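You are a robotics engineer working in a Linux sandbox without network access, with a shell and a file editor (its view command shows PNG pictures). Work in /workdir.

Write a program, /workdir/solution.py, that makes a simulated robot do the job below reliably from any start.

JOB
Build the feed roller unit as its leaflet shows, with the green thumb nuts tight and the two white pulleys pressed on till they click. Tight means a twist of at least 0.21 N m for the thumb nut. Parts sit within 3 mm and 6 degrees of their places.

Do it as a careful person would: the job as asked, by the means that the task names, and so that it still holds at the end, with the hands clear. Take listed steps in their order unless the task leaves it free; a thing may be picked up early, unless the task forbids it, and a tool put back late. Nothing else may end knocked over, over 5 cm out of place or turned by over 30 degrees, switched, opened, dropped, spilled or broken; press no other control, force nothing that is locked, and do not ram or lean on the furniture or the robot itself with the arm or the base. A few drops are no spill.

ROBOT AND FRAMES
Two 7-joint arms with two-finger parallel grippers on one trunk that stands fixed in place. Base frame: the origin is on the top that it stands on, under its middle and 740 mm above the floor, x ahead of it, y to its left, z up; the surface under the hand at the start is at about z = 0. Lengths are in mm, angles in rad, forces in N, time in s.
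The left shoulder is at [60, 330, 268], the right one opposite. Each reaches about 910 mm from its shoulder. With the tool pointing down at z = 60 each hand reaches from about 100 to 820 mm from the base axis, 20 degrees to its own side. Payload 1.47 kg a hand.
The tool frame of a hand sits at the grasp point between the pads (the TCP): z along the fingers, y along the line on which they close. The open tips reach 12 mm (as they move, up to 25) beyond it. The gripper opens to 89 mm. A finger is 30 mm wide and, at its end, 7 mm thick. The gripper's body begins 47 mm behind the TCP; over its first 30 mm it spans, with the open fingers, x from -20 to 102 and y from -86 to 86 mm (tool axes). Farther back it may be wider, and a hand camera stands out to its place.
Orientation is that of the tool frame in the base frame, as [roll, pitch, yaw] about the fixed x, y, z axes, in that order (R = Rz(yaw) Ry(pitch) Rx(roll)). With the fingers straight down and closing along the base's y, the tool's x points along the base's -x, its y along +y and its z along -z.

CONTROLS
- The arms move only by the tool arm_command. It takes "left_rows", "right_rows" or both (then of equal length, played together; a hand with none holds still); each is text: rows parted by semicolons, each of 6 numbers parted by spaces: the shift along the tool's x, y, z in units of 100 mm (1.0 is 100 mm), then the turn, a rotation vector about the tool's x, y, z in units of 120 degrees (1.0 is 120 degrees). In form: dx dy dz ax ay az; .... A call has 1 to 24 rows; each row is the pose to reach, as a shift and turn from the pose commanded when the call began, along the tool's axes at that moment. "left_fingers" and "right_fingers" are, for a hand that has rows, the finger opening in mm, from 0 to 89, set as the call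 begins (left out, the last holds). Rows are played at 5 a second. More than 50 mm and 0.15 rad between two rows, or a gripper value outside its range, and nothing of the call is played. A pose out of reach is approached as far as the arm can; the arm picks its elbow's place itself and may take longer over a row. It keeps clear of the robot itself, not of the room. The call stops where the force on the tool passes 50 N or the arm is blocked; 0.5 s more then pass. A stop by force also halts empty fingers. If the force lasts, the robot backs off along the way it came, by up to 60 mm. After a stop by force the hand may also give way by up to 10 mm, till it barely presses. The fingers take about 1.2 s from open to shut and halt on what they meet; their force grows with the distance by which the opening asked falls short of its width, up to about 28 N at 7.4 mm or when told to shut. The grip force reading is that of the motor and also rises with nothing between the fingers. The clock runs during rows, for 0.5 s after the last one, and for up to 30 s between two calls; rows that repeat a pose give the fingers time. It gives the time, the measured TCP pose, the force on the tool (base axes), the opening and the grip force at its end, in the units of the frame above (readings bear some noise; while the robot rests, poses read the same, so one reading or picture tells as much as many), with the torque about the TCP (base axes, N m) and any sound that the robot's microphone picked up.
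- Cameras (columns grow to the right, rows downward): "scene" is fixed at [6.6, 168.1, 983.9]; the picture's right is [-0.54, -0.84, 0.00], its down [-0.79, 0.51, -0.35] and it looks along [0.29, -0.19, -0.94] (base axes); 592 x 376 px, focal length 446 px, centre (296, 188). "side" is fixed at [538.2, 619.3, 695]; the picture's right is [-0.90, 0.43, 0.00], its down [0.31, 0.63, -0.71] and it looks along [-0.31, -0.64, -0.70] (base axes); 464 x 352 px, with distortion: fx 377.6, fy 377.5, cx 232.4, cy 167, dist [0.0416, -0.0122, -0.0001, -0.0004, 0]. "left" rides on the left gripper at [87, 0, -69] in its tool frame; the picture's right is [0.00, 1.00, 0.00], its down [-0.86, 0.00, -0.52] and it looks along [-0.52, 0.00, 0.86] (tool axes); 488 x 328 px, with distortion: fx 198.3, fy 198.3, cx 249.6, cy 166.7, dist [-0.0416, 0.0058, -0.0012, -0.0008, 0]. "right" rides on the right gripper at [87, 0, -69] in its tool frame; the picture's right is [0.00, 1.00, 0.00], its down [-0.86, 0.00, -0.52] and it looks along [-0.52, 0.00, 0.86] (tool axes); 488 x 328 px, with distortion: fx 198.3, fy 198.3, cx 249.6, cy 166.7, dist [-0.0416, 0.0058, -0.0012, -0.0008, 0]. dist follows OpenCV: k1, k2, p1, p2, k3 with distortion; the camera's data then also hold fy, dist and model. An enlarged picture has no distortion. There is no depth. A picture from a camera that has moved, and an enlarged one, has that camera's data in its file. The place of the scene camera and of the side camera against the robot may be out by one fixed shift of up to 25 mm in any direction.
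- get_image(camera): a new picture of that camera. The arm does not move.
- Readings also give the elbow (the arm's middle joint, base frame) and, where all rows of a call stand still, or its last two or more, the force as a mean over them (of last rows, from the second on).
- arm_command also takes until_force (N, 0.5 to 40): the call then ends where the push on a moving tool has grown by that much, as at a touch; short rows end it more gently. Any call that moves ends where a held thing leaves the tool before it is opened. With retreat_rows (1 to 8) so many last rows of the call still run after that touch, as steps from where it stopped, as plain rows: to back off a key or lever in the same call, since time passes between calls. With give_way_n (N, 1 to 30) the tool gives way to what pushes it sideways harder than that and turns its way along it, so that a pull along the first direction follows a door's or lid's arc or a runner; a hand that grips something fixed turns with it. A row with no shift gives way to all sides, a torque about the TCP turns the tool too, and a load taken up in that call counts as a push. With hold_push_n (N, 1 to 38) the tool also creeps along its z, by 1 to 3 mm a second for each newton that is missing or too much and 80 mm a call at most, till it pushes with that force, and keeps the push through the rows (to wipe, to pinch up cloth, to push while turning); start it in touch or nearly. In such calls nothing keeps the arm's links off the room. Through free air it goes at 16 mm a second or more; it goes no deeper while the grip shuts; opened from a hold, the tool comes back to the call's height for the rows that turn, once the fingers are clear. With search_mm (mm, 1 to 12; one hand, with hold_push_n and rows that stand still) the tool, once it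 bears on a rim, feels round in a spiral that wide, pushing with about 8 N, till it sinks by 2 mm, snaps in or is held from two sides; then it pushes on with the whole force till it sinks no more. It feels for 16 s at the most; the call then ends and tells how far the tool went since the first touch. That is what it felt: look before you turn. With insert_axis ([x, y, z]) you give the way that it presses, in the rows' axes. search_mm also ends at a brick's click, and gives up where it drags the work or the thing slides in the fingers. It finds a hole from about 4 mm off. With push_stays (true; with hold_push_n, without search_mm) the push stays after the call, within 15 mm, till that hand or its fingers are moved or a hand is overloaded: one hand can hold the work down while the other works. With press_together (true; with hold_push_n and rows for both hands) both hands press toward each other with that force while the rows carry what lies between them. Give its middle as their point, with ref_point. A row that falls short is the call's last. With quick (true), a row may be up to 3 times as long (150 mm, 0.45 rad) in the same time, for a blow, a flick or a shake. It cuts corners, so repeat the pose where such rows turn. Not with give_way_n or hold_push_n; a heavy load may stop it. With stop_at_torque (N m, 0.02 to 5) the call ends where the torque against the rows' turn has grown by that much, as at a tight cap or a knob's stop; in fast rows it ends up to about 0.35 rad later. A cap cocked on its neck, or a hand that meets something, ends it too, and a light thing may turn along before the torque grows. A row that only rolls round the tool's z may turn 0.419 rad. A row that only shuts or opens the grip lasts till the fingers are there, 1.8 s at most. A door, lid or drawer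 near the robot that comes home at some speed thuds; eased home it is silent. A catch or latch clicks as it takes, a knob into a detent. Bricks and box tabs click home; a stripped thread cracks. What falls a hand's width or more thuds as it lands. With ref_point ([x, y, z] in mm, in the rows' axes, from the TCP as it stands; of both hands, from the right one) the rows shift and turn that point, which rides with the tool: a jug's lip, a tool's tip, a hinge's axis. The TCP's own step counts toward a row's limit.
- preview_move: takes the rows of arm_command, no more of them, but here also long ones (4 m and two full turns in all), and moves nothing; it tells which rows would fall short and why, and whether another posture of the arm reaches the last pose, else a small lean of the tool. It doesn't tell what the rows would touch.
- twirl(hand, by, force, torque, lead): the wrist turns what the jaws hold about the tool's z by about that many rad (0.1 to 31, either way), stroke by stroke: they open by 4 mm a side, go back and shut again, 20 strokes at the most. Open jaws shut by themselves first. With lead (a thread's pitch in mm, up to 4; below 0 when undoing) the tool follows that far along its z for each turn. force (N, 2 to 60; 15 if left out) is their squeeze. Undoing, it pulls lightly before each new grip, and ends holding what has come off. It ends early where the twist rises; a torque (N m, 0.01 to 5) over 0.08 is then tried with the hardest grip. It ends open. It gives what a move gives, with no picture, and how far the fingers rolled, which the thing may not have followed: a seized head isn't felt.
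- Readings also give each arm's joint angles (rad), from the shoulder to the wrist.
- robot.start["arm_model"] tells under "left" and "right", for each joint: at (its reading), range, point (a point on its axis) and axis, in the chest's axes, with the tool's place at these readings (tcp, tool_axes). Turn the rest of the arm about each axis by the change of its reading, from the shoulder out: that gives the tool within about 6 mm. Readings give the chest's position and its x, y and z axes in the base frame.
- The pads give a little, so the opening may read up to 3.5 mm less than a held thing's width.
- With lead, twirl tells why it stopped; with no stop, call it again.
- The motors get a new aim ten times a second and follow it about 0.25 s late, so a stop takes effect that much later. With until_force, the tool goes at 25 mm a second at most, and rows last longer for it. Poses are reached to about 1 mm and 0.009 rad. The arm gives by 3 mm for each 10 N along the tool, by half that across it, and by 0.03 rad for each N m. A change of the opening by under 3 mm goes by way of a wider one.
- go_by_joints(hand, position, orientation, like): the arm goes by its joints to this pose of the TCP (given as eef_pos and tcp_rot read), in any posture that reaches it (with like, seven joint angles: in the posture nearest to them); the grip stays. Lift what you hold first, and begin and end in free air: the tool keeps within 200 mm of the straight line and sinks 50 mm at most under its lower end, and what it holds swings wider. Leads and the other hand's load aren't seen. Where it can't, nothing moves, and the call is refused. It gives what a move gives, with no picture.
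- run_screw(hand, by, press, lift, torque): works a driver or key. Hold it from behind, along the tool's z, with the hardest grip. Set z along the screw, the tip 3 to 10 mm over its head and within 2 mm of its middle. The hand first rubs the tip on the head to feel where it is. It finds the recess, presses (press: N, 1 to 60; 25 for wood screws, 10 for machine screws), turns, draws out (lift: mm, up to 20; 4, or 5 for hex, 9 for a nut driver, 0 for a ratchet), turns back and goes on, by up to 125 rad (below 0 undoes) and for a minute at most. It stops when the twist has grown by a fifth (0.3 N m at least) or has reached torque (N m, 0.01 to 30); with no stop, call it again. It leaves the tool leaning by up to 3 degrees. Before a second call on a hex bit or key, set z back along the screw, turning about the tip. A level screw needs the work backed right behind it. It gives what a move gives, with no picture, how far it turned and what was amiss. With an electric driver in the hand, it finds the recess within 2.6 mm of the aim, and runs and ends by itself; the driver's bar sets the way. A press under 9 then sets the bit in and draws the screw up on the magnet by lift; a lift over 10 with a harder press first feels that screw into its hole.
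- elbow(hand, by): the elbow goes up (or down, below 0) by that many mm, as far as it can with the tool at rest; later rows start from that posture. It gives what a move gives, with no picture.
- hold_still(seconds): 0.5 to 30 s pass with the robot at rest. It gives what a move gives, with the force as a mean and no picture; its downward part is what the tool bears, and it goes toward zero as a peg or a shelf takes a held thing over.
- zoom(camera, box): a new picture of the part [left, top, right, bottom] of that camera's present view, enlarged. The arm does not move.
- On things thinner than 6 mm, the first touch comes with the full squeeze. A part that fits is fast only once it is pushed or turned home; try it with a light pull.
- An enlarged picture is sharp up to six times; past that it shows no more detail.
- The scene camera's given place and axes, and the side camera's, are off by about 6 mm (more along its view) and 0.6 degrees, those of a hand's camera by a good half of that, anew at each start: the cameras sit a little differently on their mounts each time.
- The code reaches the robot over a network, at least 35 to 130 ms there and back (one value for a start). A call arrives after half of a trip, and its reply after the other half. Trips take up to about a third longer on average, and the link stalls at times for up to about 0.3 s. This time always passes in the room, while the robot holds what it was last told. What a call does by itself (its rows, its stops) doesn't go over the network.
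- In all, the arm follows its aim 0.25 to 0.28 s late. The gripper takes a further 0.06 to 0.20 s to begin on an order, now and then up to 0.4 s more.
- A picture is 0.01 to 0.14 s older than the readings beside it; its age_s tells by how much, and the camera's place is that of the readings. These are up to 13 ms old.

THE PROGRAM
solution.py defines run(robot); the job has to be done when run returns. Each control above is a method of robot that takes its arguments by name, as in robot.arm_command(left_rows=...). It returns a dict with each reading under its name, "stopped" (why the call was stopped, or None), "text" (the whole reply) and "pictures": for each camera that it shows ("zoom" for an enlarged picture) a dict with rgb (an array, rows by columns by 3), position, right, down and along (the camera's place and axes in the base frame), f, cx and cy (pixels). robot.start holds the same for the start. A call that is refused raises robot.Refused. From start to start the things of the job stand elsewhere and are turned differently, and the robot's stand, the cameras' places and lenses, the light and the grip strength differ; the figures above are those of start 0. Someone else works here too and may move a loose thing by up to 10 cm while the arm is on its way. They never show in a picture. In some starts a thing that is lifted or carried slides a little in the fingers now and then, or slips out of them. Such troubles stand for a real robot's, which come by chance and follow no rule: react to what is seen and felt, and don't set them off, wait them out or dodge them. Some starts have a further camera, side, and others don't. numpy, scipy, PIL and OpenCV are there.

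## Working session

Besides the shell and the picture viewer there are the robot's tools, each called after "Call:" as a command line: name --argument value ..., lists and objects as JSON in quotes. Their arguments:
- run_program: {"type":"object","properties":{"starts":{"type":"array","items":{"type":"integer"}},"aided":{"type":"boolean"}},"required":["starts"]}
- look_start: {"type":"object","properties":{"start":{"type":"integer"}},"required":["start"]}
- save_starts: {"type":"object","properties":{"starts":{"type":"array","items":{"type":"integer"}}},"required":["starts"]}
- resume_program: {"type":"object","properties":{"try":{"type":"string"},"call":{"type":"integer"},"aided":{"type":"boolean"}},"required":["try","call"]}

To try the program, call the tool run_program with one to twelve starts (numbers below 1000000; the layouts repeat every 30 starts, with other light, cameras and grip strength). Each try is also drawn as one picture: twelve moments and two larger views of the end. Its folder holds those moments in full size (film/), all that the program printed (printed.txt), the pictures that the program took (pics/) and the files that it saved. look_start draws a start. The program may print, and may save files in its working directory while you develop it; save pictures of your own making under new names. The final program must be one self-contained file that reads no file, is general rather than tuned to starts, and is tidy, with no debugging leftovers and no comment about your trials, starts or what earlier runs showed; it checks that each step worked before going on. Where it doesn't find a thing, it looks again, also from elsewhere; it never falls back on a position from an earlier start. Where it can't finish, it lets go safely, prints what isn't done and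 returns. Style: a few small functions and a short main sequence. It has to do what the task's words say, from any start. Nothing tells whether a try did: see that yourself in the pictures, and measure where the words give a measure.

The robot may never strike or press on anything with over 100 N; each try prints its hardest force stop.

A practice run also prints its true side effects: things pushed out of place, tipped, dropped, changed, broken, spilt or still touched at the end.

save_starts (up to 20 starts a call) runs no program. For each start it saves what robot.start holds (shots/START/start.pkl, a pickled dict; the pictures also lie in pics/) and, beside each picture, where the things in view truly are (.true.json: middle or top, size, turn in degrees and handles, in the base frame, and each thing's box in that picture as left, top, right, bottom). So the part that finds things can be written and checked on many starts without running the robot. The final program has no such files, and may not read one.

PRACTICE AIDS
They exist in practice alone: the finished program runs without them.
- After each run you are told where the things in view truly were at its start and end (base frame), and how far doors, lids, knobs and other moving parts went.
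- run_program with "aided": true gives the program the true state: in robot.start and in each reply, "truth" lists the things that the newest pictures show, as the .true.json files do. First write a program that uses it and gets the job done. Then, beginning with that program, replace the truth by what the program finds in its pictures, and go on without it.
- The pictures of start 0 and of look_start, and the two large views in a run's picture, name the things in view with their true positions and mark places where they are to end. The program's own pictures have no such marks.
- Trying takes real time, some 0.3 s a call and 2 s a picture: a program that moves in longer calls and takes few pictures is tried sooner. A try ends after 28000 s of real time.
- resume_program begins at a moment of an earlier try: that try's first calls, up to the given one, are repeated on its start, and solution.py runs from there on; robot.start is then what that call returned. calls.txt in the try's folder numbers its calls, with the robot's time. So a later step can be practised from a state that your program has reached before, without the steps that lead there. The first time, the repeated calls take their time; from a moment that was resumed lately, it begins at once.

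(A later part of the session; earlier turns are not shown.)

```bash
cd /workdir && cat src/10_head* src/20_parts* src/30_vision*
```

```text
"""Builds the feed roller unit.

Both hand cameras are calibrated on the base plate and survey the bench. Each
part is then measured from close by, stood upright if need be, carried over,
measured again in the fingers, fitted by touch and checked where it sits.
Lengths are in mm, angles in rad, forces in N.
"""
from collections import Counter, namedtuple
from contextlib import suppress
from functools import lru_cache
from itertools import product

import cv2
import numpy as np
from scipy.optimize import least_squares
from scipy.spatial.transform import Rotation

X, Y, Z = np.eye(3)
DEG = np.pi / 180
LEVEL = X + Y
FLIP = np.diag([1.0, -1.0, -1.0])
WRIST = 247.0


# ---------------------------------------------------------------- geometry

class Pose(namedtuple("Pose", "p R")):
    """A place and a rotation matrix; a @ b is the pose b, given in a's frame."""

    def __matmul__(self, other):
        return Pose(self.p + self.R @ other.p, self.R @ other.R)

    def inverse(self):
        return Pose(-self.R.T @ self.p, self.R.T)

    def moved(self, shift):
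        return Pose(self.p + shift, self.R)

    def carry(self, points):
        return self.p + points @ self.R.T

    @property
    def axis(self):
        return self.R[:, 2]


def unit(v):
    return v / (np.linalg.norm(v, axis=-1, keepdims=True) + 1e-12)


def apart(a, b):
    """The level distance between places."""
    return np.linalg.norm((a - b) * LEVEL, axis=-1)


def spin(vector):
    return cv2.Rodrigues(np.asarray(vector, float))[0]


def turn_between(start, end):
    """The rotation vector, in base axes, that takes one orientation to another."""
    return Rotation.from_matrix(end @ start.T).as_rotvec()


def heading(angle):
    return np.array([np.cos(angle), np.sin(angle), 0.0])


def bearing(v):
    return np.arctan2(v[1], v[0])


def wrap(angle):
    return (angle + np.pi) % (2 * np.pi) - np.pi


def tilt_of(axis):
    return np.arccos(np.clip(axis[2], -1, 1))


def leaning(azimuth, tilt):
    """The orientation whose z leans by tilt toward azimuth."""
    return spin(Z * azimuth) @ spin(Y * tilt)


def pointing_down(yaw, pitch=0.0):
    """The tool's orientation with its camera side toward yaw, raised by pitch."""
    return leaning(yaw, -pitch) @ FLIP


def more_upright(pose, most):
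    """The tool's pose, turned about the wrist till it leans by no more than most, at the same height."""
    R = spin(unit(np.cross(Z, pose.axis)) * max(0, tilt_of(-pose.axis) - most)) @ pose.R
    return Pose(pose.p + WRIST * (R[:, 2] - pose.axis) * LEVEL, R)


def spread(reach, step):
    return np.arange(-(reach // step), reach // step + 1) * step


def grid(*ranges):
    return np.stack(np.meshgrid(*ranges, indexing="ij"), -1).reshape(-1, len(ranges))


def circle(radius, centre, count):
    """Points of a level circle, each followed by its tangent."""
    angle = (np.arange(count) + 0.5) * 2 * np.pi / count
    c, s, zero = np.cos(angle), np.sin(angle), np.zeros(count)
    return np.c_[centre + radius * np.c_[c, s, zero], -s, c, zero]


def segment(start, end, count):
    """Points of a straight edge, each followed by its tangent."""
    start, end = np.asarray(start, float), np.asarray(end, float)
    share = (np.arange(count)[:, None] + 0.5) / count
    return np.c_[start + share * (end - start), np.tile(unit(end - start), (count, 1))]


class Block(namedtuple("Block", "centre half top yaw radius slope", defaults=(0.0, 0.0, 0.0))):
    """An obstacle: a rounded rectangle on the bench, with a top that may rise along its x."""

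    def offsets(self, points):
        """How far points lie beside the block, and how far over its top."""
        dx, dy = points[..., 0] - self.centre[0], points[..., 1] - self.centre[1]
        c, s = np.cos(self.yaw), np.sin(self.yaw)
        x, y = c * dx + s * dy, c * dy - s * dx
        beside = np.hypot((np.abs(x) - self.half[0]).clip(0), (np.abs(y) - self.half[1]).clip(0)) - self.radius
        return beside, points[..., 2] - self.top - self.slope * (x + self.half[0]).clip(0, 2 * self.half[0])

    def gap(self, points):
        beside, over = self.offsets(points)
        return np.maximum(beside, over * 2 / (1 + 2 * self.slope))


# ------------------------------------------------------------------- parts

class Round:
    """A turned part: cylinders (radius, length) from foot to top, about its middle."""

    rolls = np.arange(0, 360, 12) * DEG

    def __init__(self, name, steps, bore=0.0, hub=0.0, chamfer=0.7, reversible=False):
        self.name, self.bore, self.reversible = name, bore, reversible
        self.length = sum(length for _, length in steps)
        self.radius = max(radius for radius, _ in steps)
        levels = np.cumsum([0] + [length for _, length in steps]) - self.length / 2
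        self.steps = np.c_[[radius for radius, _ in steps], levels[:-1], levels[1:]]
        rims = [(r, z, inward) for r, low, high in self.steps for z, inward in ((low, chamfer), (high, -chamfer))]
        rims += [(r, side * self.length / 2, -side * inward) for r, inward in ((bore, chamfer), (hub, 0)) if r
                 for side in (-1, 1)]
        self.rims = np.vstack([np.c_[circle(r, Z * z, count), np.full(count, inward)]
                               for r, z, inward in rims for count in [int(14 + 1.6 * r)]])
        self.width, self.long = 2 * self.radius, self.length > 50
        low, high = self.waist = self.steps[self.steps[:, 0].argmax(), 1:]
        self.skin = np.vstack([circle(0.85 * self.radius, Z * z, 16)[:, :3] for z in np.linspace(low + 1, high - 1, 4)])
        self.corners = grid([-self.radius, self.radius], [-self.radius, self.radius], [-self.length / 2, self.length / 2])

    def outline(self, eye):
        """The rims and flanks seen from eye, as points and tangents in the part's frame."""
        foreshortening = np.linalg.norm(np.cross(self.rims[:, 3:6], unit(eye)), axis=1)
        edges = [self.rims[np.arange(len(self.rims)) * 0.618 % 1 < foreshortening]]
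        for (radius, low, high), side in product(self.steps, (-1, 1)):
            foot = radius * heading(bearing(eye) + side * np.arccos(radius / max(np.hypot(*eye[:2]), radius)))
            count = min(int((high - low) * np.hypot(*unit(eye)[:2]) / 2.2), 16)
            edges.append(np.c_[segment(foot + Z * low, foot + Z * high, count), np.zeros(count)])
        edges = np.vstack(edges)
        edges = edges[~self.hides(edges[:, :3], eye)]
        return edges[:, :3] + edges[:, 6:] * Z, edges[:, 3:6]

    def hides(self, points, eye):
        ray, hidden = eye - points, np.zeros(len(points), bool)
        nearest = -(points[:, :2] * ray[:, :2]).sum(1) / (ray[:, :2] ** 2).sum(1)
        for radius, low, high in self.steps:
            first, last = np.sort((np.array([low + 0.1, high - 0.1]) - points[:, 2:]) / (ray[:, 2:] + 1e-9)).clip(0, 1).T
            passing = points[:, :2] + nearest.clip(first, last)[:, None] * ray[:, :2]
            hidden |= (last > first) & (np.hypot(*passing.T) < radius - 0.1)
        return hidden

    def depth(self, R):
        """How far the part reaches below its middle when turned by R."""
        rise = R[2, 2]
        return (self.steps[:, :1] * np.sqrt(max(1 - rise ** 2, 0)) - self.steps[:, 1:] * rise).max()

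    def block(self, pose):
        half = (np.hypot(*pose.axis[:2]) * self.length / 2, 0)
        return Block(pose.p, half, pose.p[2] + self.depth(-pose.R), bearing(pose.axis), self.radius)


class Plate:
    """A flat bar with holes (place along x, radius), about its middle."""

    rolls, reversible, long = (0.0, np.pi), True, False

    def __init__(self, name, size, holes=()):
        self.name, self.size = name, np.array(size, float)
        self.width, self.length, self.waist = size[1], size[2], (-size[2] / 2, size[2] / 2)
        self.corners = self.size / 2 * grid([-1, 1], [-1, 1], [-1, 1])
        rim = self.corners[[1, 5, 7, 3]]
        self.edges = np.vstack([segment(rim[k - 1], rim[k], 16 + 14 * (k % 2)) for k in range(4)]
                               + [circle(r, X * x + Z * (size[2] / 2 - 0.7), 20) for x, r in holes])

    def outline(self, eye):
        return self.edges[:, :3], self.edges[:, 3:]

    def depth(self, R):
        return np.abs(R[2]) @ self.size / 2

    def block(self, pose):
        return Block(pose.p, self.size / 2, pose.p[2] + self.depth(pose.R), bearing(pose.R[:, 0]))


SHAFT_X, STUD_X, STUD_TOP, UNIT_TOP = 17.0, 66.0, 127.0, 122.0
BASE = Plate("base plate", (180, 80, 16), [(-SHAFT_X, 7.15), (SHAFT_X, 7.15)])
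TOP = Plate("top plate", (164, 40, 10), [(-STUD_X, 4.4), (-SHAFT_X, 7.15), (SHAFT_X, 7.15), (STUD_X, 4.4)])
PAD = Plate("pad", (225, 150, 8))
RACK = Plate("pin rack", (84, 84, 15))
BUSH = Round("bronze bush", [(7, 9.5), (11, 9)], bore=4.15)
SHAFT = Round("roller shaft", [(4, 17), (5, 77), (4, 22), (3, 14)], chamfer=0.5)
ROLLER = Round("feed roller", [(15, 22)], bore=5.2, hub=9.5, chamfer=1.0, reversible=True)
SLEEVE = Round("short sleeve", [(9, 30)], bore=5.2, reversible=True)
PILLAR = Round("long pillar", [(8, 88)], bore=4.3, reversible=True)
NUT = Round("thumb nut", [(8, 6), (14.8, 10)], bore=4.1, chamfer=0.6)
PULLEY = Round("pulley", [(13, 14)], bore=3.0, chamfer=0.2, reversible=True)

# The leaflet's steps: the part, its places along the base plate, the height of its middle
# over the base plate's top when it is home, and the height at which its foot first engages.
Step = namedtuple("Step", "shape places middle mouth")
ON_SHAFTS, ON_STUDS = (SHAFT_X, -SHAFT_X), (STUD_X, -STUD_X)
STEPS = [Step(BUSH, ON_SHAFTS, -0.25, 0), Step(SHAFT, ON_SHAFTS, 57, 9), Step(ROLLER, ON_SHAFTS, 20, 122),
         Step(SLEEVE, ON_SHAFTS, 46, 122), Step(ROLLER, ON_SHAFTS, 72, 122), Step(PILLAR, ON_STUDS, 44, 111),
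         Step(TOP, (0.0,), 93, 111), Step(NUT, ON_STUDS, 106, 111), Step(BUSH, ON_SHAFTS, 97.75, 122),
         Step(PULLEY, ON_SHAFTS, 115, 122)]
ORDER = [(step, x) for step in STEPS for x in step.places]
KIT = Counter(step.shape for step, _ in ORDER)

# What the robot reports when a part has come fast.
FAST = {NUT: "torque asked for", PULLEY: "snap"}

# Lowest and highest tint against the bench (log red/green, log green/blue), and log brightness against the surround.
TINTS = {BASE: ((-0.7, -0.15), (-0.17, 0.17)), TOP: ((-2, -2), (-0.2, -0.18)), PAD: ((-0.05, 0.1), (0.45, 0.8)),
         BUSH: ((-0.05, 0.1), (0.6, 1.6)), ROLLER: ((0.25, 0.1), (2, 2)), SLEEVE: ((-0.2, -0.3), (0.25, 0.25)),
         NUT: ((-3, 0.1), (-0.25, 2)), PULLEY: ((-0.15, -0.15), (0.2, 0.2)),
         PILLAR: ((-0.2, -0.3), (0.3, 0.45)), SHAFT: ((-0.2, -0.3), (0.35, 0.6))}
TINTS[RACK] = TINTS[PAD]
SHADES = {SLEEVE: (-9, -0.25), PULLEY: (0, 9)}
# ------------------------------------------------------------------ vision

def edge_tensor(image):
    """The colour gradient's products xx, xy and yy at each pixel."""
    image = cv2.GaussianBlur(image, (0, 0), 0.7)
    gx, gy = (cv2.Sobel(image, cv2.CV_32F, *order) / 8 for order in ((1, 0), (0, 1)))
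    return np.dstack([(gx * gx).sum(2), (gx * gy).sum(2), (gy * gy).sum(2)])


def ridges(tensor):
    """A vector at each pixel: about 1 long on any clear edge, at twice the angle of its normal."""
    xx, xy, yy = np.moveaxis(tensor, 2, 0)
    return np.dstack([xx - yy, 2 * xy]) / (cv2.dilate(xx + yy, np.ones((3, 3))) + 0.05)[..., None]


def camera_pose(picture):
    return Pose(np.array(picture["position"]), np.array([picture[name] for name in ("right", "down", "along")]).T)


class View:
    """An enlarged picture with its camera's place and the edges that it shows."""

    def __init__(self, picture, distance, error, grey):
        self.rgb, self.f, self.grey = picture["rgb"], picture["f"], grey
        self.centre = np.array([picture["cx"], picture["cy"]]) - 0.5
        self.told = camera_pose(picture)
        self.correct(error)
        image = np.sqrt(self.rgb.astype(np.float32))
        self.tensor = edge_tensor(image)
        self.scale = min(1.0, distance / self.f / 0.7)
        self.field = ridges(edge_tensor(cv2.resize(image, None, fx=self.scale, fy=self.scale,
                                                   interpolation=cv2.INTER_AREA)))

    def correct(self, error):
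        self.eye, self.axes = self.told @ Pose(error[:3], spin(error[3:]))

    def project(self, points):
        local = (points - self.eye) @ self.axes
        return self.centre + self.f * local[..., :2] / local[..., 2:]

    def on_plane(self, pixels, height):
        pixels = np.asarray(pixels, float)
        rays = np.insert((pixels - self.centre) / self.f, 2, 1.0, axis=-1) @ self.axes.T
        return self.eye + rays * (height - self.eye[2]) / rays[..., 2:]

    def shows(self, points, margin=2):
        pixels = self.project(points)
        return ((pixels > margin) & (pixels < np.array(self.rgb.shape[1::-1]) - 1 - margin)).all(-1)

    def sample(self, image, points):
        pixels = self.project(points).astype(np.float32)
        return cv2.remap(image, pixels[..., 0], pixels[..., 1], cv2.INTER_CUBIC)

    def trace(self, shape, pose):
        """A shape's visible edge points, the way across each in space, and its normal in the picture."""
        points, tangents = shape.outline(pose.R.T @ (self.eye - pose.p))
        points, tangents = pose.carry(points), tangents @ pose.R.T
        along = unit(self.project(points + 0.1 * tangents) - self.project(points))
        return points, unit(np.cross(points - self.eye, tangents)), along[:, 1] - 1j * along[:, 0]

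    def forget(self, earlier, spared):
        """Blanks the edges that earlier views show too, other than in the spared area."""
        points = self.on_plane(grid(*map(np.arange, self.rgb.shape[:2]))[:, ::-1], 10.0).reshape(self.rgb.shape)
        before = np.zeros(self.rgb.shape[:2], np.float32)
        for view in sorted(earlier, key=lambda view: -apart(view.eye, self.eye)):
            before = np.where(view.shows(points), view.sample(view.tensor[..., ::2].sum(2), points), before)
        new = cv2.dilate(before, np.ones((7, 7))) < 0.2 * self.tensor[..., ::2].sum(2)
        self.field *= cv2.resize(np.float32(new | (spared.offsets(points)[0] <= 0)), self.field.shape[1::-1])[..., None]

    def agreement(self, shape, pose, shifts):
        """For each shift of the shape, how much of its outline lies on edges (0 to 1)."""
        points, _, normal = self.trace(shape, pose)
        pixels = ((self.project(points) + 0.5) * self.scale).astype(int)
        steps = np.rint((self.project(pose.p + shifts) - self.project(pose.p)) * self.scale).astype(int)
        inner, outer = pixels - pixels.min(0), steps - steps.min(0)
        size = inner.max(0) + outer.max(0) + 1
        if size.max() > 1500:
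            return np.zeros(len(shifts))
        template = np.zeros((inner[:, 1].max() + 1, inner[:, 0].max() + 1, 2), np.float32)
        np.add.at(template, (inner[:, 1], inner[:, 0]), np.c_[(normal ** 2).real, (normal ** 2).imag] / len(points))
        window = cv2.warpAffine(self.field, np.c_[np.eye(2), -pixels.min(0) - steps.min(0)], size.tolist(),
                                flags=cv2.INTER_NEAREST)
        return cv2.matchTemplate(window, template, cv2.TM_CCORR)[outer[:, 1], outer[:, 0]]

    def nearest_edges(self, shape, pose, reach):
        """Outline points, the way across each, how far along it the picture's edge lies, and a weight."""
        points, across, normal = self.trace(shape, pose)
        offsets = np.linspace(-reach, reach, 25)
        tensor = self.sample(self.tensor, points[:, None] + offsets[:, None] * across[:, None])
        weights = np.c_[normal.real ** 2, 2 * normal.real * normal.imag, normal.imag ** 2]
        strength = np.sqrt(np.einsum("pok,pk->po", tensor, weights).clip(0))
        peaks = np.zeros_like(strength)
        peaks[:, 1:-1] = strength[:, 1:-1] * (strength[:, 1:-1] >= np.maximum(strength[:, :-2], strength[:, 2:]))
        best = (np.sqrt(peaks) * np.exp(-(offsets / reach) ** 2)).argmax(1)
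        weight = np.minimum(peaks[np.arange(len(points)), best] / 0.25, 1) * self.shows(points)
        return points, across, offsets[best], weight

    def colour(self, points):
        """The colour at a grid of points, balanced so that the bench is grey and glare white."""
        return np.clip(self.sample(self.rgb, points) / self.grey, 0, 255 / self.grey.max())

    def tint(self, points):
        red, green, blue = np.moveaxis(np.log(self.colour(points) + 4), -1, 0)
        return np.stack([red - green, green - blue, (red + green + blue) / 3], -1)

    def likeness(self, shape, pose):
        """How well the colours at that pose suit the part (0 to 1)."""
        if isinstance(shape, Plate):
            face = grid(spread(shape.size[0] / 2, 9), spread(shape.size[1] / 2, 9), [shape.length / 2])
            return min(1.0, 2 * suits(self.tint(pose.carry(face)[None]), shape).mean())
        tint = self.tint(pose.carry(shape.skin)[None])[0]
        around = np.median(self.tint(circle(shape.radius + 9, pose.p, 24)[None, :, :3])[0, :, 2])
        low, high = SHADES.get(shape, (-9, 9))
        return min(1.0, 2 * np.mean(suits(tint, shape) & (low < tint[:, 2] - around) & (tint[:, 2] - around < high)))


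def suits(tint, shape):
    low, high = TINTS[shape]
    return ((tint[..., :2] > low) & (tint[..., :2] < high)).all(-1)


def bench_colour(views):
    """The prevailing colour in a camera's pictures."""
    pixels = np.vstack([view.rgb[::8, ::8].reshape(-1, 3) for view in views]) + 4.0
    return np.median(pixels / pixels[:, 1:2], axis=0)


Fit = namedtuple("Fit", "shape pose score")


def scan(views, shape, poses, shifts):
    """Each pose at its best shift, the best first."""
    fits = []
    for pose in poses:
        scores = np.mean([view.agreement(shape, pose, shifts) for view in views], axis=0)
        fits.append(Fit(shape, pose.moved(shifts[scores.argmax()]), scores.max()))
    return sorted(fits, key=lambda fit: -fit.score)


def refine(views, shape, pose, give, axes=np.eye(3), reaches=(2.0, 1.5, 1.0, 0.8, 0.6, 0.6)):
    """Draws the outline onto the edges; give is how far it may shift along and turn about the axes."""
    freedom, total = np.kron(np.eye(2), axes) * give, np.zeros(6)
    for reach in reaches:
        found = [view.nearest_edges(shape, pose, reach) for view in views]
        points, across, offset, weight = (np.concatenate(column) for column in zip(*found))
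        slope, step = np.c_[across, np.cross(points - pose.p, across)] @ freedom, np.zeros(6)
        for _ in range(4):
            weighted = slope.T * weight / (1 + ((offset - slope @ step) / (0.35 * reach)) ** 2)
            step = np.linalg.solve(weighted @ slope + np.eye(6), weighted @ offset - total)
        total, twist = total + step, freedom @ step
        pose = Pose(pose.p + twist[:3], spin(twist[3:]) @ pose.R)
    return Fit(shape, pose, np.mean(weight * np.exp(-((offset - slope @ step) / 0.35) ** 2)))


def resting(shape, place, support, tilts, turns):
    """Poses of a part on a support at that height, at each tilt and so many azimuths."""
    poses = []
    for tilt in tilts:
        half = shape.reversible and tilt == 90
        for k in range(1 if tilt % 180 == 0 else turns // 2 if half else turns):
            R = leaning(2 * np.pi * k / turns, tilt * DEG)
            poses.append(Pose(np.array([place[0], place[1], support + shape.depth(R)]), R))
    return poses


def calibrate(views, base):
    """The camera's error on its mount and the base plate's fit, from several views of the plate."""
    sightings = []
    for view in views:
        rough = scan([view], BASE, [base], grid(spread(14, 1.0), spread(14, 1.0), [0.0]))[0].pose
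        seen = refine([view], BASE, rough, (5, 5, 5, 0.02, 0.02, 0.05), reaches=(3, 3, 2, 1.5, 1, 1)).pose
        points, across, offset, weight = view.nearest_edges(BASE, seen, 0.8)
        pixels = view.project(points + offset[:, None] * across)
        sightings.append((seen.inverse().carry(points), pixels, unit(view.project(points + across) - pixels), weight))

    def placed(x):
        return Pose(base.p + x[6:9], spin(Z * x[9]) @ base.R)

    def misfit(x):
        gaps = [x[:6] / (30, 30, 30, 0.1, 0.1, 0.1)]
        for view, (points, pixels, normal, weight) in zip(views, sightings):
            view.correct(x[:6])
            gaps.append(((view.project(placed(x).carry(points)) - pixels) * normal).sum(1) * weight)
        return np.concatenate(gaps)

    x = np.zeros(10)
    for scale in (3.0, 0.5):
        x = least_squares(misfit, x, loss="cauchy", f_scale=scale, x_scale="jac").x
    for view in views:
        view.correct(x[:6])
    return x[:6], refine(views, BASE, placed(x), np.zeros(6), reaches=(0.8,))
```

```bash
cd /workdir && cat src/35_find* src/40_arm*
```

```text
# ------------------------------------------------------------ finding things

def ground_map(height):
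    """The bench as a grid of points 2 mm apart at that height; x runs down the rows."""
    x, y = np.meshgrid(np.arange(-150, 760, 2.0), np.arange(-1000, 1100, 2.0), indexing="ij")
    return np.dstack([x, y, np.full_like(x, height)])


def peaks(image, floor, size):
    """The pixels (column, row) that pass the floor and top their surroundings."""
    tops = (image > floor) & (image == cv2.dilate(image, np.ones((size, size))))
    return cv2.connectedComponentsWithStats(cv2.dilate(tops.astype(np.uint8), np.ones((5, 5))))[3][1:]


def overhead(views, height):
    """The survey pictures pieced together, as if seen from far above."""
    points = ground_map(height)
    rgb, least = np.zeros(points.shape, np.float32), np.full(points.shape[:2], 0.99)
    for view in views:
        offside = np.abs(2 * view.project(points) / view.rgb.shape[1::-1] - 1).max(-1)
        rgb[offside < least] = view.colour(points)[offside < least]
        least = np.minimum(least, offside)
    picture = dict(rgb=rgb, f=5e4, cx=0.5, cy=0.5, position=points[0, 0] + 1e5 * Z, right=Y, down=X, along=-Z)
    return View(picture, 1e5, np.zeros(6), np.ones(3))


def plates(views, shape, near=None):
    """Where plates of that outline and colour lie, the likeliest first."""
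    view, points, (length, width, _) = overhead(views, shape.length), ground_map(shape.length), shape.size
    coloured = suits(view.tint(points), shape) & (near is None or apart(points, near) < 450)
    share = cv2.GaussianBlur(coloured.astype(np.float32), (0, 0), width / 6)
    shifts, fits = grid(spread(length / 3, 2), spread(length / 3, 2), [0]), []
    for place in view.on_plane(peaks(share, 0.3, 41), shape.length):
        poses = [Pose(place * (1, 1, 0.5), spin(Z * yaw)) for yaw in np.arange(0, np.pi, 7 / length)]
        for _, pose, score in scan([view], shape, poses, shifts)[:3]:
            fits.append(Fit(shape, pose, score * view.likeness(shape, pose)))
    return [fit for fit in distinct(fits, 140) if fit.score > 0.3]


def leaflets(views):
    """The sloping leaflets as blocks, each told by the long white margin at its foot."""
    points = ground_map(0.0)
    found = np.zeros(points.shape[:2], np.uint8)
    for view in views:
        tint = view.tint(points).astype(np.float32)
        light = cv2.blur(tint[..., 2], (5, 1))
        white = view.shows(points) & (np.abs(tint[..., :2]) < 0.18).all(-1)
        found |= white & np.roll(white, 3, 0) & (light > np.roll(light, 3, 0) + 0.22)
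    found = cv2.morphologyEx(found, cv2.MORPH_OPEN, np.ones((1, 15)))
    found = cv2.morphologyEx(found, cv2.MORPH_CLOSE, np.ones((3, 25)))
    blocks = []
    _, _, boxes, middles = cv2.connectedComponentsWithStats(found)
    for (column, _, width, _, _), (_, row) in zip(boxes[1:], middles[1:]):
        foot = points[int(row), column + width // 2] - 4 * X
        if foot[0] > 300 and width > 150 and all(block.gap(foot) > 0 for block in blocks):
            blocks.append(Block(foot + 95 * X, (95, width + 2), 0.0, slope=1.45))
    return blocks


def salience(view):
    """How much each pixel stands out from nearly all that lies a small part's size away."""
    image = np.sqrt(cv2.medianBlur(view.rgb, 11).astype(np.float32))
    around = [cv2.warpAffine(image, np.c_[np.eye(2), shift], image.shape[1::-1], borderMode=cv2.BORDER_REPLICATE)
              for shift in circle(24 * view.f / view.eye[2], 0, 16)[:, :2]]
    return cv2.GaussianBlur(np.sort(np.linalg.norm(around - image, axis=-1), axis=0)[2], (0, 0), 6)


def in_the_open(view, pixel, solids):
    """Whether the view shows the bench, and none of the solids, at that pixel."""
    ray = view.on_plane(pixel, np.arange(6.0, 260, 4)[:, None])
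    return all(block.gap(ray).min() > 2 for block in solids)


def sightings(view, shapes, solids):
    """The standing parts and the short lying ones that a survey picture seems to show."""
    striking, fits = salience(view), []
    for pixel, shape in product([pixel for pixel in peaks(striking, 1.0, 15) if in_the_open(view, pixel, solids)], shapes):
        strength = min(1, cv2.getRectSubPix(striking, (1, 1), pixel).item() / 2.5)
        kinds = [((0,) if shape.reversible or shape.long else (0, 180), 13), ((90,), 5)]
        for tilts, reach in kinds[:2 - shape.long]:
            shifts = grid(spread(reach, 0.8), spread(reach, 0.8), [0.0])
            if suits(view.tint(view.on_plane(pixel, 10.0) + shifts[None]), shape).mean() > 0.1:
                poses = [pose.moved(view.on_plane(pixel, spot[2]) - spot)
                         for pose in resting(shape, (0, 0), PAD.length / 2, tilts, 24)
                         for spot in pose.carry(Z * spread(shape.length / 2, 22)[:, None])]
                _, pose, score = scan([view], shape, poses, shifts)[0]
                fits.append(Fit(shape, pose, score * strength * view.likeness(shape, pose)))
    return fits


def rods(view, shapes, solids):
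    """The long parts that seem to lie along the straight edges in a survey picture."""
    edges = np.uint8((np.linalg.norm(view.field, axis=2) > 0.6) & (view.tensor[..., ::2].sum(2) > 0.25))
    lines, fits = cv2.HoughLinesP(edges, 1, DEG, 35, minLineLength=40, maxLineGap=8), []
    for ends in () if lines is None else lines.reshape(-1, 2, 2):
        if in_the_open(view, ends.mean(0), solids):
            start, end = view.on_plane(ends, 12.0)
            for shape in shapes:
                poses = [Pose((start + end) / 2, leaning(bearing(end - start) + turn + flip, 90 * DEG))
                         for turn in spread(0.07, 0.02) for flip in (0, np.pi)]
                shifts = grid([0.0], spread(10, 1.0), spread(50, 1.0)) @ poses[0].R.T
                fits.append(scan([view], shape, poses, shifts)[0])
    return fits


def settle(views, shape, pose, give):
    """The fit nearest to a rough pose, which may turn by about give."""
    for reach in (4, 1.6):
        pose = scan(views, shape, [pose], grid(*[spread(reach, reach / 4)] * 3))[0].pose
    for _ in range(2):
        _, pose, score = refine(views, shape, pose, (2, 2, 2, give, give, give))
    sunk = max(0, shape.depth(pose.R) - pose.p[2] - 3)
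    likeness = max(view.likeness(shape, pose) for view in views)
    return Fit(shape, pose, score * (0.8 + 0.2 * likeness) - give / 5 - sunk / 20)


def identify(views, shape, hint, toppled):
    """Fits of the part to close views of a hint: standing on either end, or else toppled."""
    shifts, give = grid(spread(16, 0.8), spread(16, 0.8), spread(4, 1.3)), 0.12 if toppled else 0.01
    if not toppled:
        ends = (0,) if shape.reversible else (0, 180)
        kinds = [[pose for support in (1, 9, 17) for pose in resting(shape, hint.p, support, ends, 1)]]
    elif shape.long:
        kinds = [[Pose(hint.p + along * hint.axis + Z * lift, leaning(bearing(hint.axis) + turn + flip, tilt))
                  for turn, tilt, along, lift in product(spread(0.1, 0.033), np.pi / 2 + spread(0.4, 0.1), (-15, 15), (-2, 8, 18))]
                 for flip in (0, np.pi)[:2 - shape.reversible]] if abs(hint.axis[2]) < 0.5 else []
    elif max(suits(view.tint(hint.p + shifts[None, ::7]), shape).mean() for view in views) > 0.05:
        slants = (15, 30, 45, 65) + (() if shape.reversible else (115, 150, 165))
        kinds = [[pose for support in (1, 9, 17) for pose in resting(shape, hint.p, support, tilts, turns)]
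                 for tilts, turns in (((90,), 60), (slants, 24))]
    else:
        kinds = []
    return [settle(views, shape, fit.pose, give) for poses in kinds for fit in scan(views, shape, poses, shifts)[:12]]


def identify_plate(views, shape, hint):
    shifts = grid(spread(16, 0.8), spread(16, 0.8), np.arange(-1, 12, 1.5))
    poses = [Pose(hint.p, spin(Z * turn) @ hint.R) for turn in spread(0.1, 0.015)]
    return [settle(views, shape, fit.pose, 0.05) for fit in scan(views, shape, poses, shifts)[:5]]


def best(fits):
    return max(fits, key=lambda fit: fit.score, default=Fit(None, None, 0.0))


def distinct(fits, distance=15.0):
    """The best fit at each place, the best first."""
    kept = []
    for fit in sorted(fits, key=lambda fit: -fit.score):
        if all(apart(fit.pose.p, other.pose.p) > distance for other in kept):
            kept.append(fit)
    return kept
# --------------------------------------------------------------------- arm

class Trouble(Exception):
    """A step went wrong in a way that calls for another look and another try."""


class Slip(Trouble):
    """The load has left the fingers."""


class Stuck(Exception):
    """A step cannot be finished."""


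def tip_reach(width):
    """How far the finger tips stand beyond the TCP at that opening."""
    return np.sqrt(56.3 ** 2 - ((width - 17) / 2) ** 2) - 31.0


@lru_cache(maxsize=None)
def gripper(width, spacing=7):
    """Points on the gripper's and wrist's surface, in the tool frame."""
    tip, w = tip_reach(width), width / 2
    boxes = [((-15, w, tip - 42), (15, w + 7, tip), 1), ((-9, w + 7, tip - 47), (9, w + 13, tip - 11), 1),
             ((-16, w + 7, -47), (16, w + 24, tip - 43), 1), ((-16, w + 24, -60), (16, w + 38, tip - 53), 1),
             ((-16, w + 38, -85), (16, w / 1.5 + 57, -38), 1), ((-20, 0, -120), (32, 52, -47), 1),
             ((-57, 0, -118), (-33, 22, -82), 1), ((32, 0, -120), (80, 17, -88), 1),
             ((70, 0, -97), (108, 17, -66), 1), ((-42, 0, -310), (42, 48, -120), 3)]
    points = []
    for low, high, coarse in boxes:
        inside = grid(*(np.linspace(a, b, int((b - a) / spacing / coarse) + 2) for a, b in zip(low, high)))
        points.append(inside[((inside == low) & [True, False, True] | (inside == high)).any(1)
                             | (inside[:, 1] == w)])
    return np.vstack([np.vstack(points), np.vstack(points) * (1, -1, 1)])


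Load = namedtuple("Load", "shape held")


class Arm:
    """One arm with its gripper and camera, and the load that it holds."""

    def __init__(self, robot, side):
        self.robot, self.side, self.load, self.signs = robot, side, None, ""
        self.sign = 1 if side == "left" else -1
        self.shoulder = np.array([60.0, 330.0 * self.sign, 268.0])
        self.note(robot.start)
        self.lens = robot.start["pictures"][side]
        self.mount = self.pose.inverse() @ camera_pose(self.lens)
        self.error, self.grey, self.base = np.zeros(6), np.ones(3), None

    def note(self, reply, aim=None):
        """Takes in a reply's readings; the aim stands unless the tool was held back from it."""
        names = ("eef_pos", "tcp_rot", "force", "wrist_torque", "grip_width")
        place, angles, self.force, self.torque, self.width = (np.array(reply[f"{self.side}_{n}"]) for n in names)
        self.pose = Pose(place, Rotation.from_euler("xyz", angles).as_matrix())
        slack = 2.5 if "out of reach" in reply.get("text", "") else 7
        self.arrived = aim is not None and not reply["stopped"] and np.linalg.norm(aim.p - place) < slack
        self.aim = aim if self.arrived else self.pose
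        self.signs += f"{reply.get('heard')} {reply.get('stopped')} "
        if self.load and (self.width < 0.62 * self.load.shape.width or "left the tool" in self.signs):
            lost, self.load = self.load.shape, None
            raise Slip(f"the {lost.name} slipped out of the fingers")
        return reply

    def hull(self, spacing):
        """Points on the hand, with its fingers open and shut, and on its load."""
        load = [self.load.held.carry(self.load.shape.corners)] if self.load else []
        return np.vstack([gripper(89, spacing), gripper(17, spacing), *load])

    def command(self, poses, fingers=None, **options):
        rows = [np.r_[step.p / 100, turn_between(np.eye(3), step.R) / (120 * DEG)]
                for step in (self.aim.inverse() @ pose for pose in poses)]
        options[self.side + "_rows"] = "; ".join(" ".join(f"{value:.5f}" for value in row) for row in rows)
        if fingers is not None:
            options[self.side + "_fingers"] = float(fingers)
        return self.note(self.robot.arm_command(**options), poses[-1])

    def move(self, target, step=30.0, **options):
        """Goes straight to the target; tells whether it got there."""
        while True:
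            shift, turn = target.p - self.aim.p, turn_between(self.aim.R, target.R)
            count = int(max(np.linalg.norm(shift) / step, np.linalg.norm(turn) / 0.13)) + 1
            self.command([Pose(self.aim.p + shift * k / count, spin(turn * k / count) @ self.aim.R)
                          for k in range(1, min(count, 24) + 1)], **options)
            if count <= 24 or not self.arrived:
                return self.arrived

    def shift(self, by, step=30.0, **options):
        return self.move(self.aim.moved(by), step, **options)

    def grip(self, width):
        return self.command([self.aim], fingers=width)

    def twirl(self, **options):
        return self.note(self.robot.twirl(hand=self.side, **options))

    def posture(self, pose):
        """Joint angles for the pose with the elbow up and the arm in one plane."""
        wrist = pose.p - WRIST * pose.axis - self.shoulder
        azimuth, out = bearing(wrist), np.hypot(*wrist[:2]) - 76
        bend = np.arccos(np.clip((out ** 2 + wrist[2] ** 2 - 297.7 ** 2 - 351.2 ** 2) / (2 * 297.7 * 351.2), -0.92, 1))
        lift = np.arctan2(out, wrist[2]) - np.arctan2(351.2 * np.sin(bend), 297.7 + 351.2 * np.cos(bend)) - 0.178
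        fold = bend + 0.401
        nod = np.pi - lift - fold - np.arcsin(pose.axis @ heading(azimuth))
        roll = wrap(bearing(pose.R[:, 1]) + np.pi / 2 - azimuth)
        return np.array([-self.sign * azimuth, lift, 0, fold, 0, nod, self.sign * roll])

    def strain(self, pose):
        """How awkward the pose is for the arm; infinite if it is out of reach."""
        wrist = pose.p - WRIST * pose.axis - self.shoulder
        out = np.hypot(*wrist[:2])
        span = np.hypot(out - 76, wrist[2])
        first, *_, nod, roll = self.posture(pose)
        if out < 130 or not 150 < span < 632 or abs(roll) > 2.85 or abs(first) > 2.6 or not -1.0 < nod < 2.6:
            return np.inf
        return max(0, 260 - out) / 50 + max(0, span - 570) / 40 + max(0, abs(roll) - 2.0)

    def swing(self, target):
        """Goes to the target by the joints, with the tool hanging nearly straight; tells whether it could."""
        if tilt_of(-self.aim.axis) > 0.45:
            self.move(more_upright(self.aim, 0.4))
        goal = more_upright(target, 0.4) if tilt_of(-target.axis) > 0.45 else target
        angles = Rotation.from_matrix(goal.R).as_euler("xyz")
        try:
            self.note(self.robot.go_by_joints(hand=self.side, position=goal.p.tolist(), orientation=angles.tolist(),
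                                              like=self.posture(goal).tolist()), goal)
        except self.robot.Refused:
            return False
        return self.arrived and (goal is target or self.move(target))

    def look(self, point, size):
        """An enlarged picture, about size mm high at the point."""
        x, y, depth = (self.pose @ self.mount).inverse().carry(point)
        half = np.clip(size / depth * self.lens["f"] / 2, 27, 164) * np.array([488 / 328, 1])
        bent = 1 + self.lens["dist"][0] * (x * x + y * y) / depth ** 2
        middle = np.array([self.lens["cx"], self.lens["cy"]]) + self.lens["f"] * bent * np.array([x, y]) / depth
        middle = middle.clip(half, np.array([488, 328]) - half)
        box = np.r_[middle - half, middle + half].round().astype(int).tolist()
        return View(self.robot.zoom(camera=self.side, box=box)["pictures"]["zoom"], depth, self.error, self.grey)

    def sights(self, eye, point):
        """Tool poses that put the camera at eye with the point in clear view, each with a cost."""
        options = []
        for yaw, pitch in product(range(0, 360, 15), range(-24, 40, 12)):
            R = pointing_down(yaw * DEG, pitch * DEG)
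            x, y, z = unit(point - eye) @ R
            offside = np.hypot(np.arctan2(-x, z) / DEG - 17, np.arcsin(y) / DEG / 2) / 8
            pose = Pose(eye - R @ self.mount.p, R)
            if offside < 2 and self.strain(pose) < np.inf:
                turn = np.linalg.norm(turn_between(self.aim.R, R))
                options.append((offside ** 2 + abs(pitch) / 30 + 0.4 * turn + self.strain(pose), pose))
        return options
```

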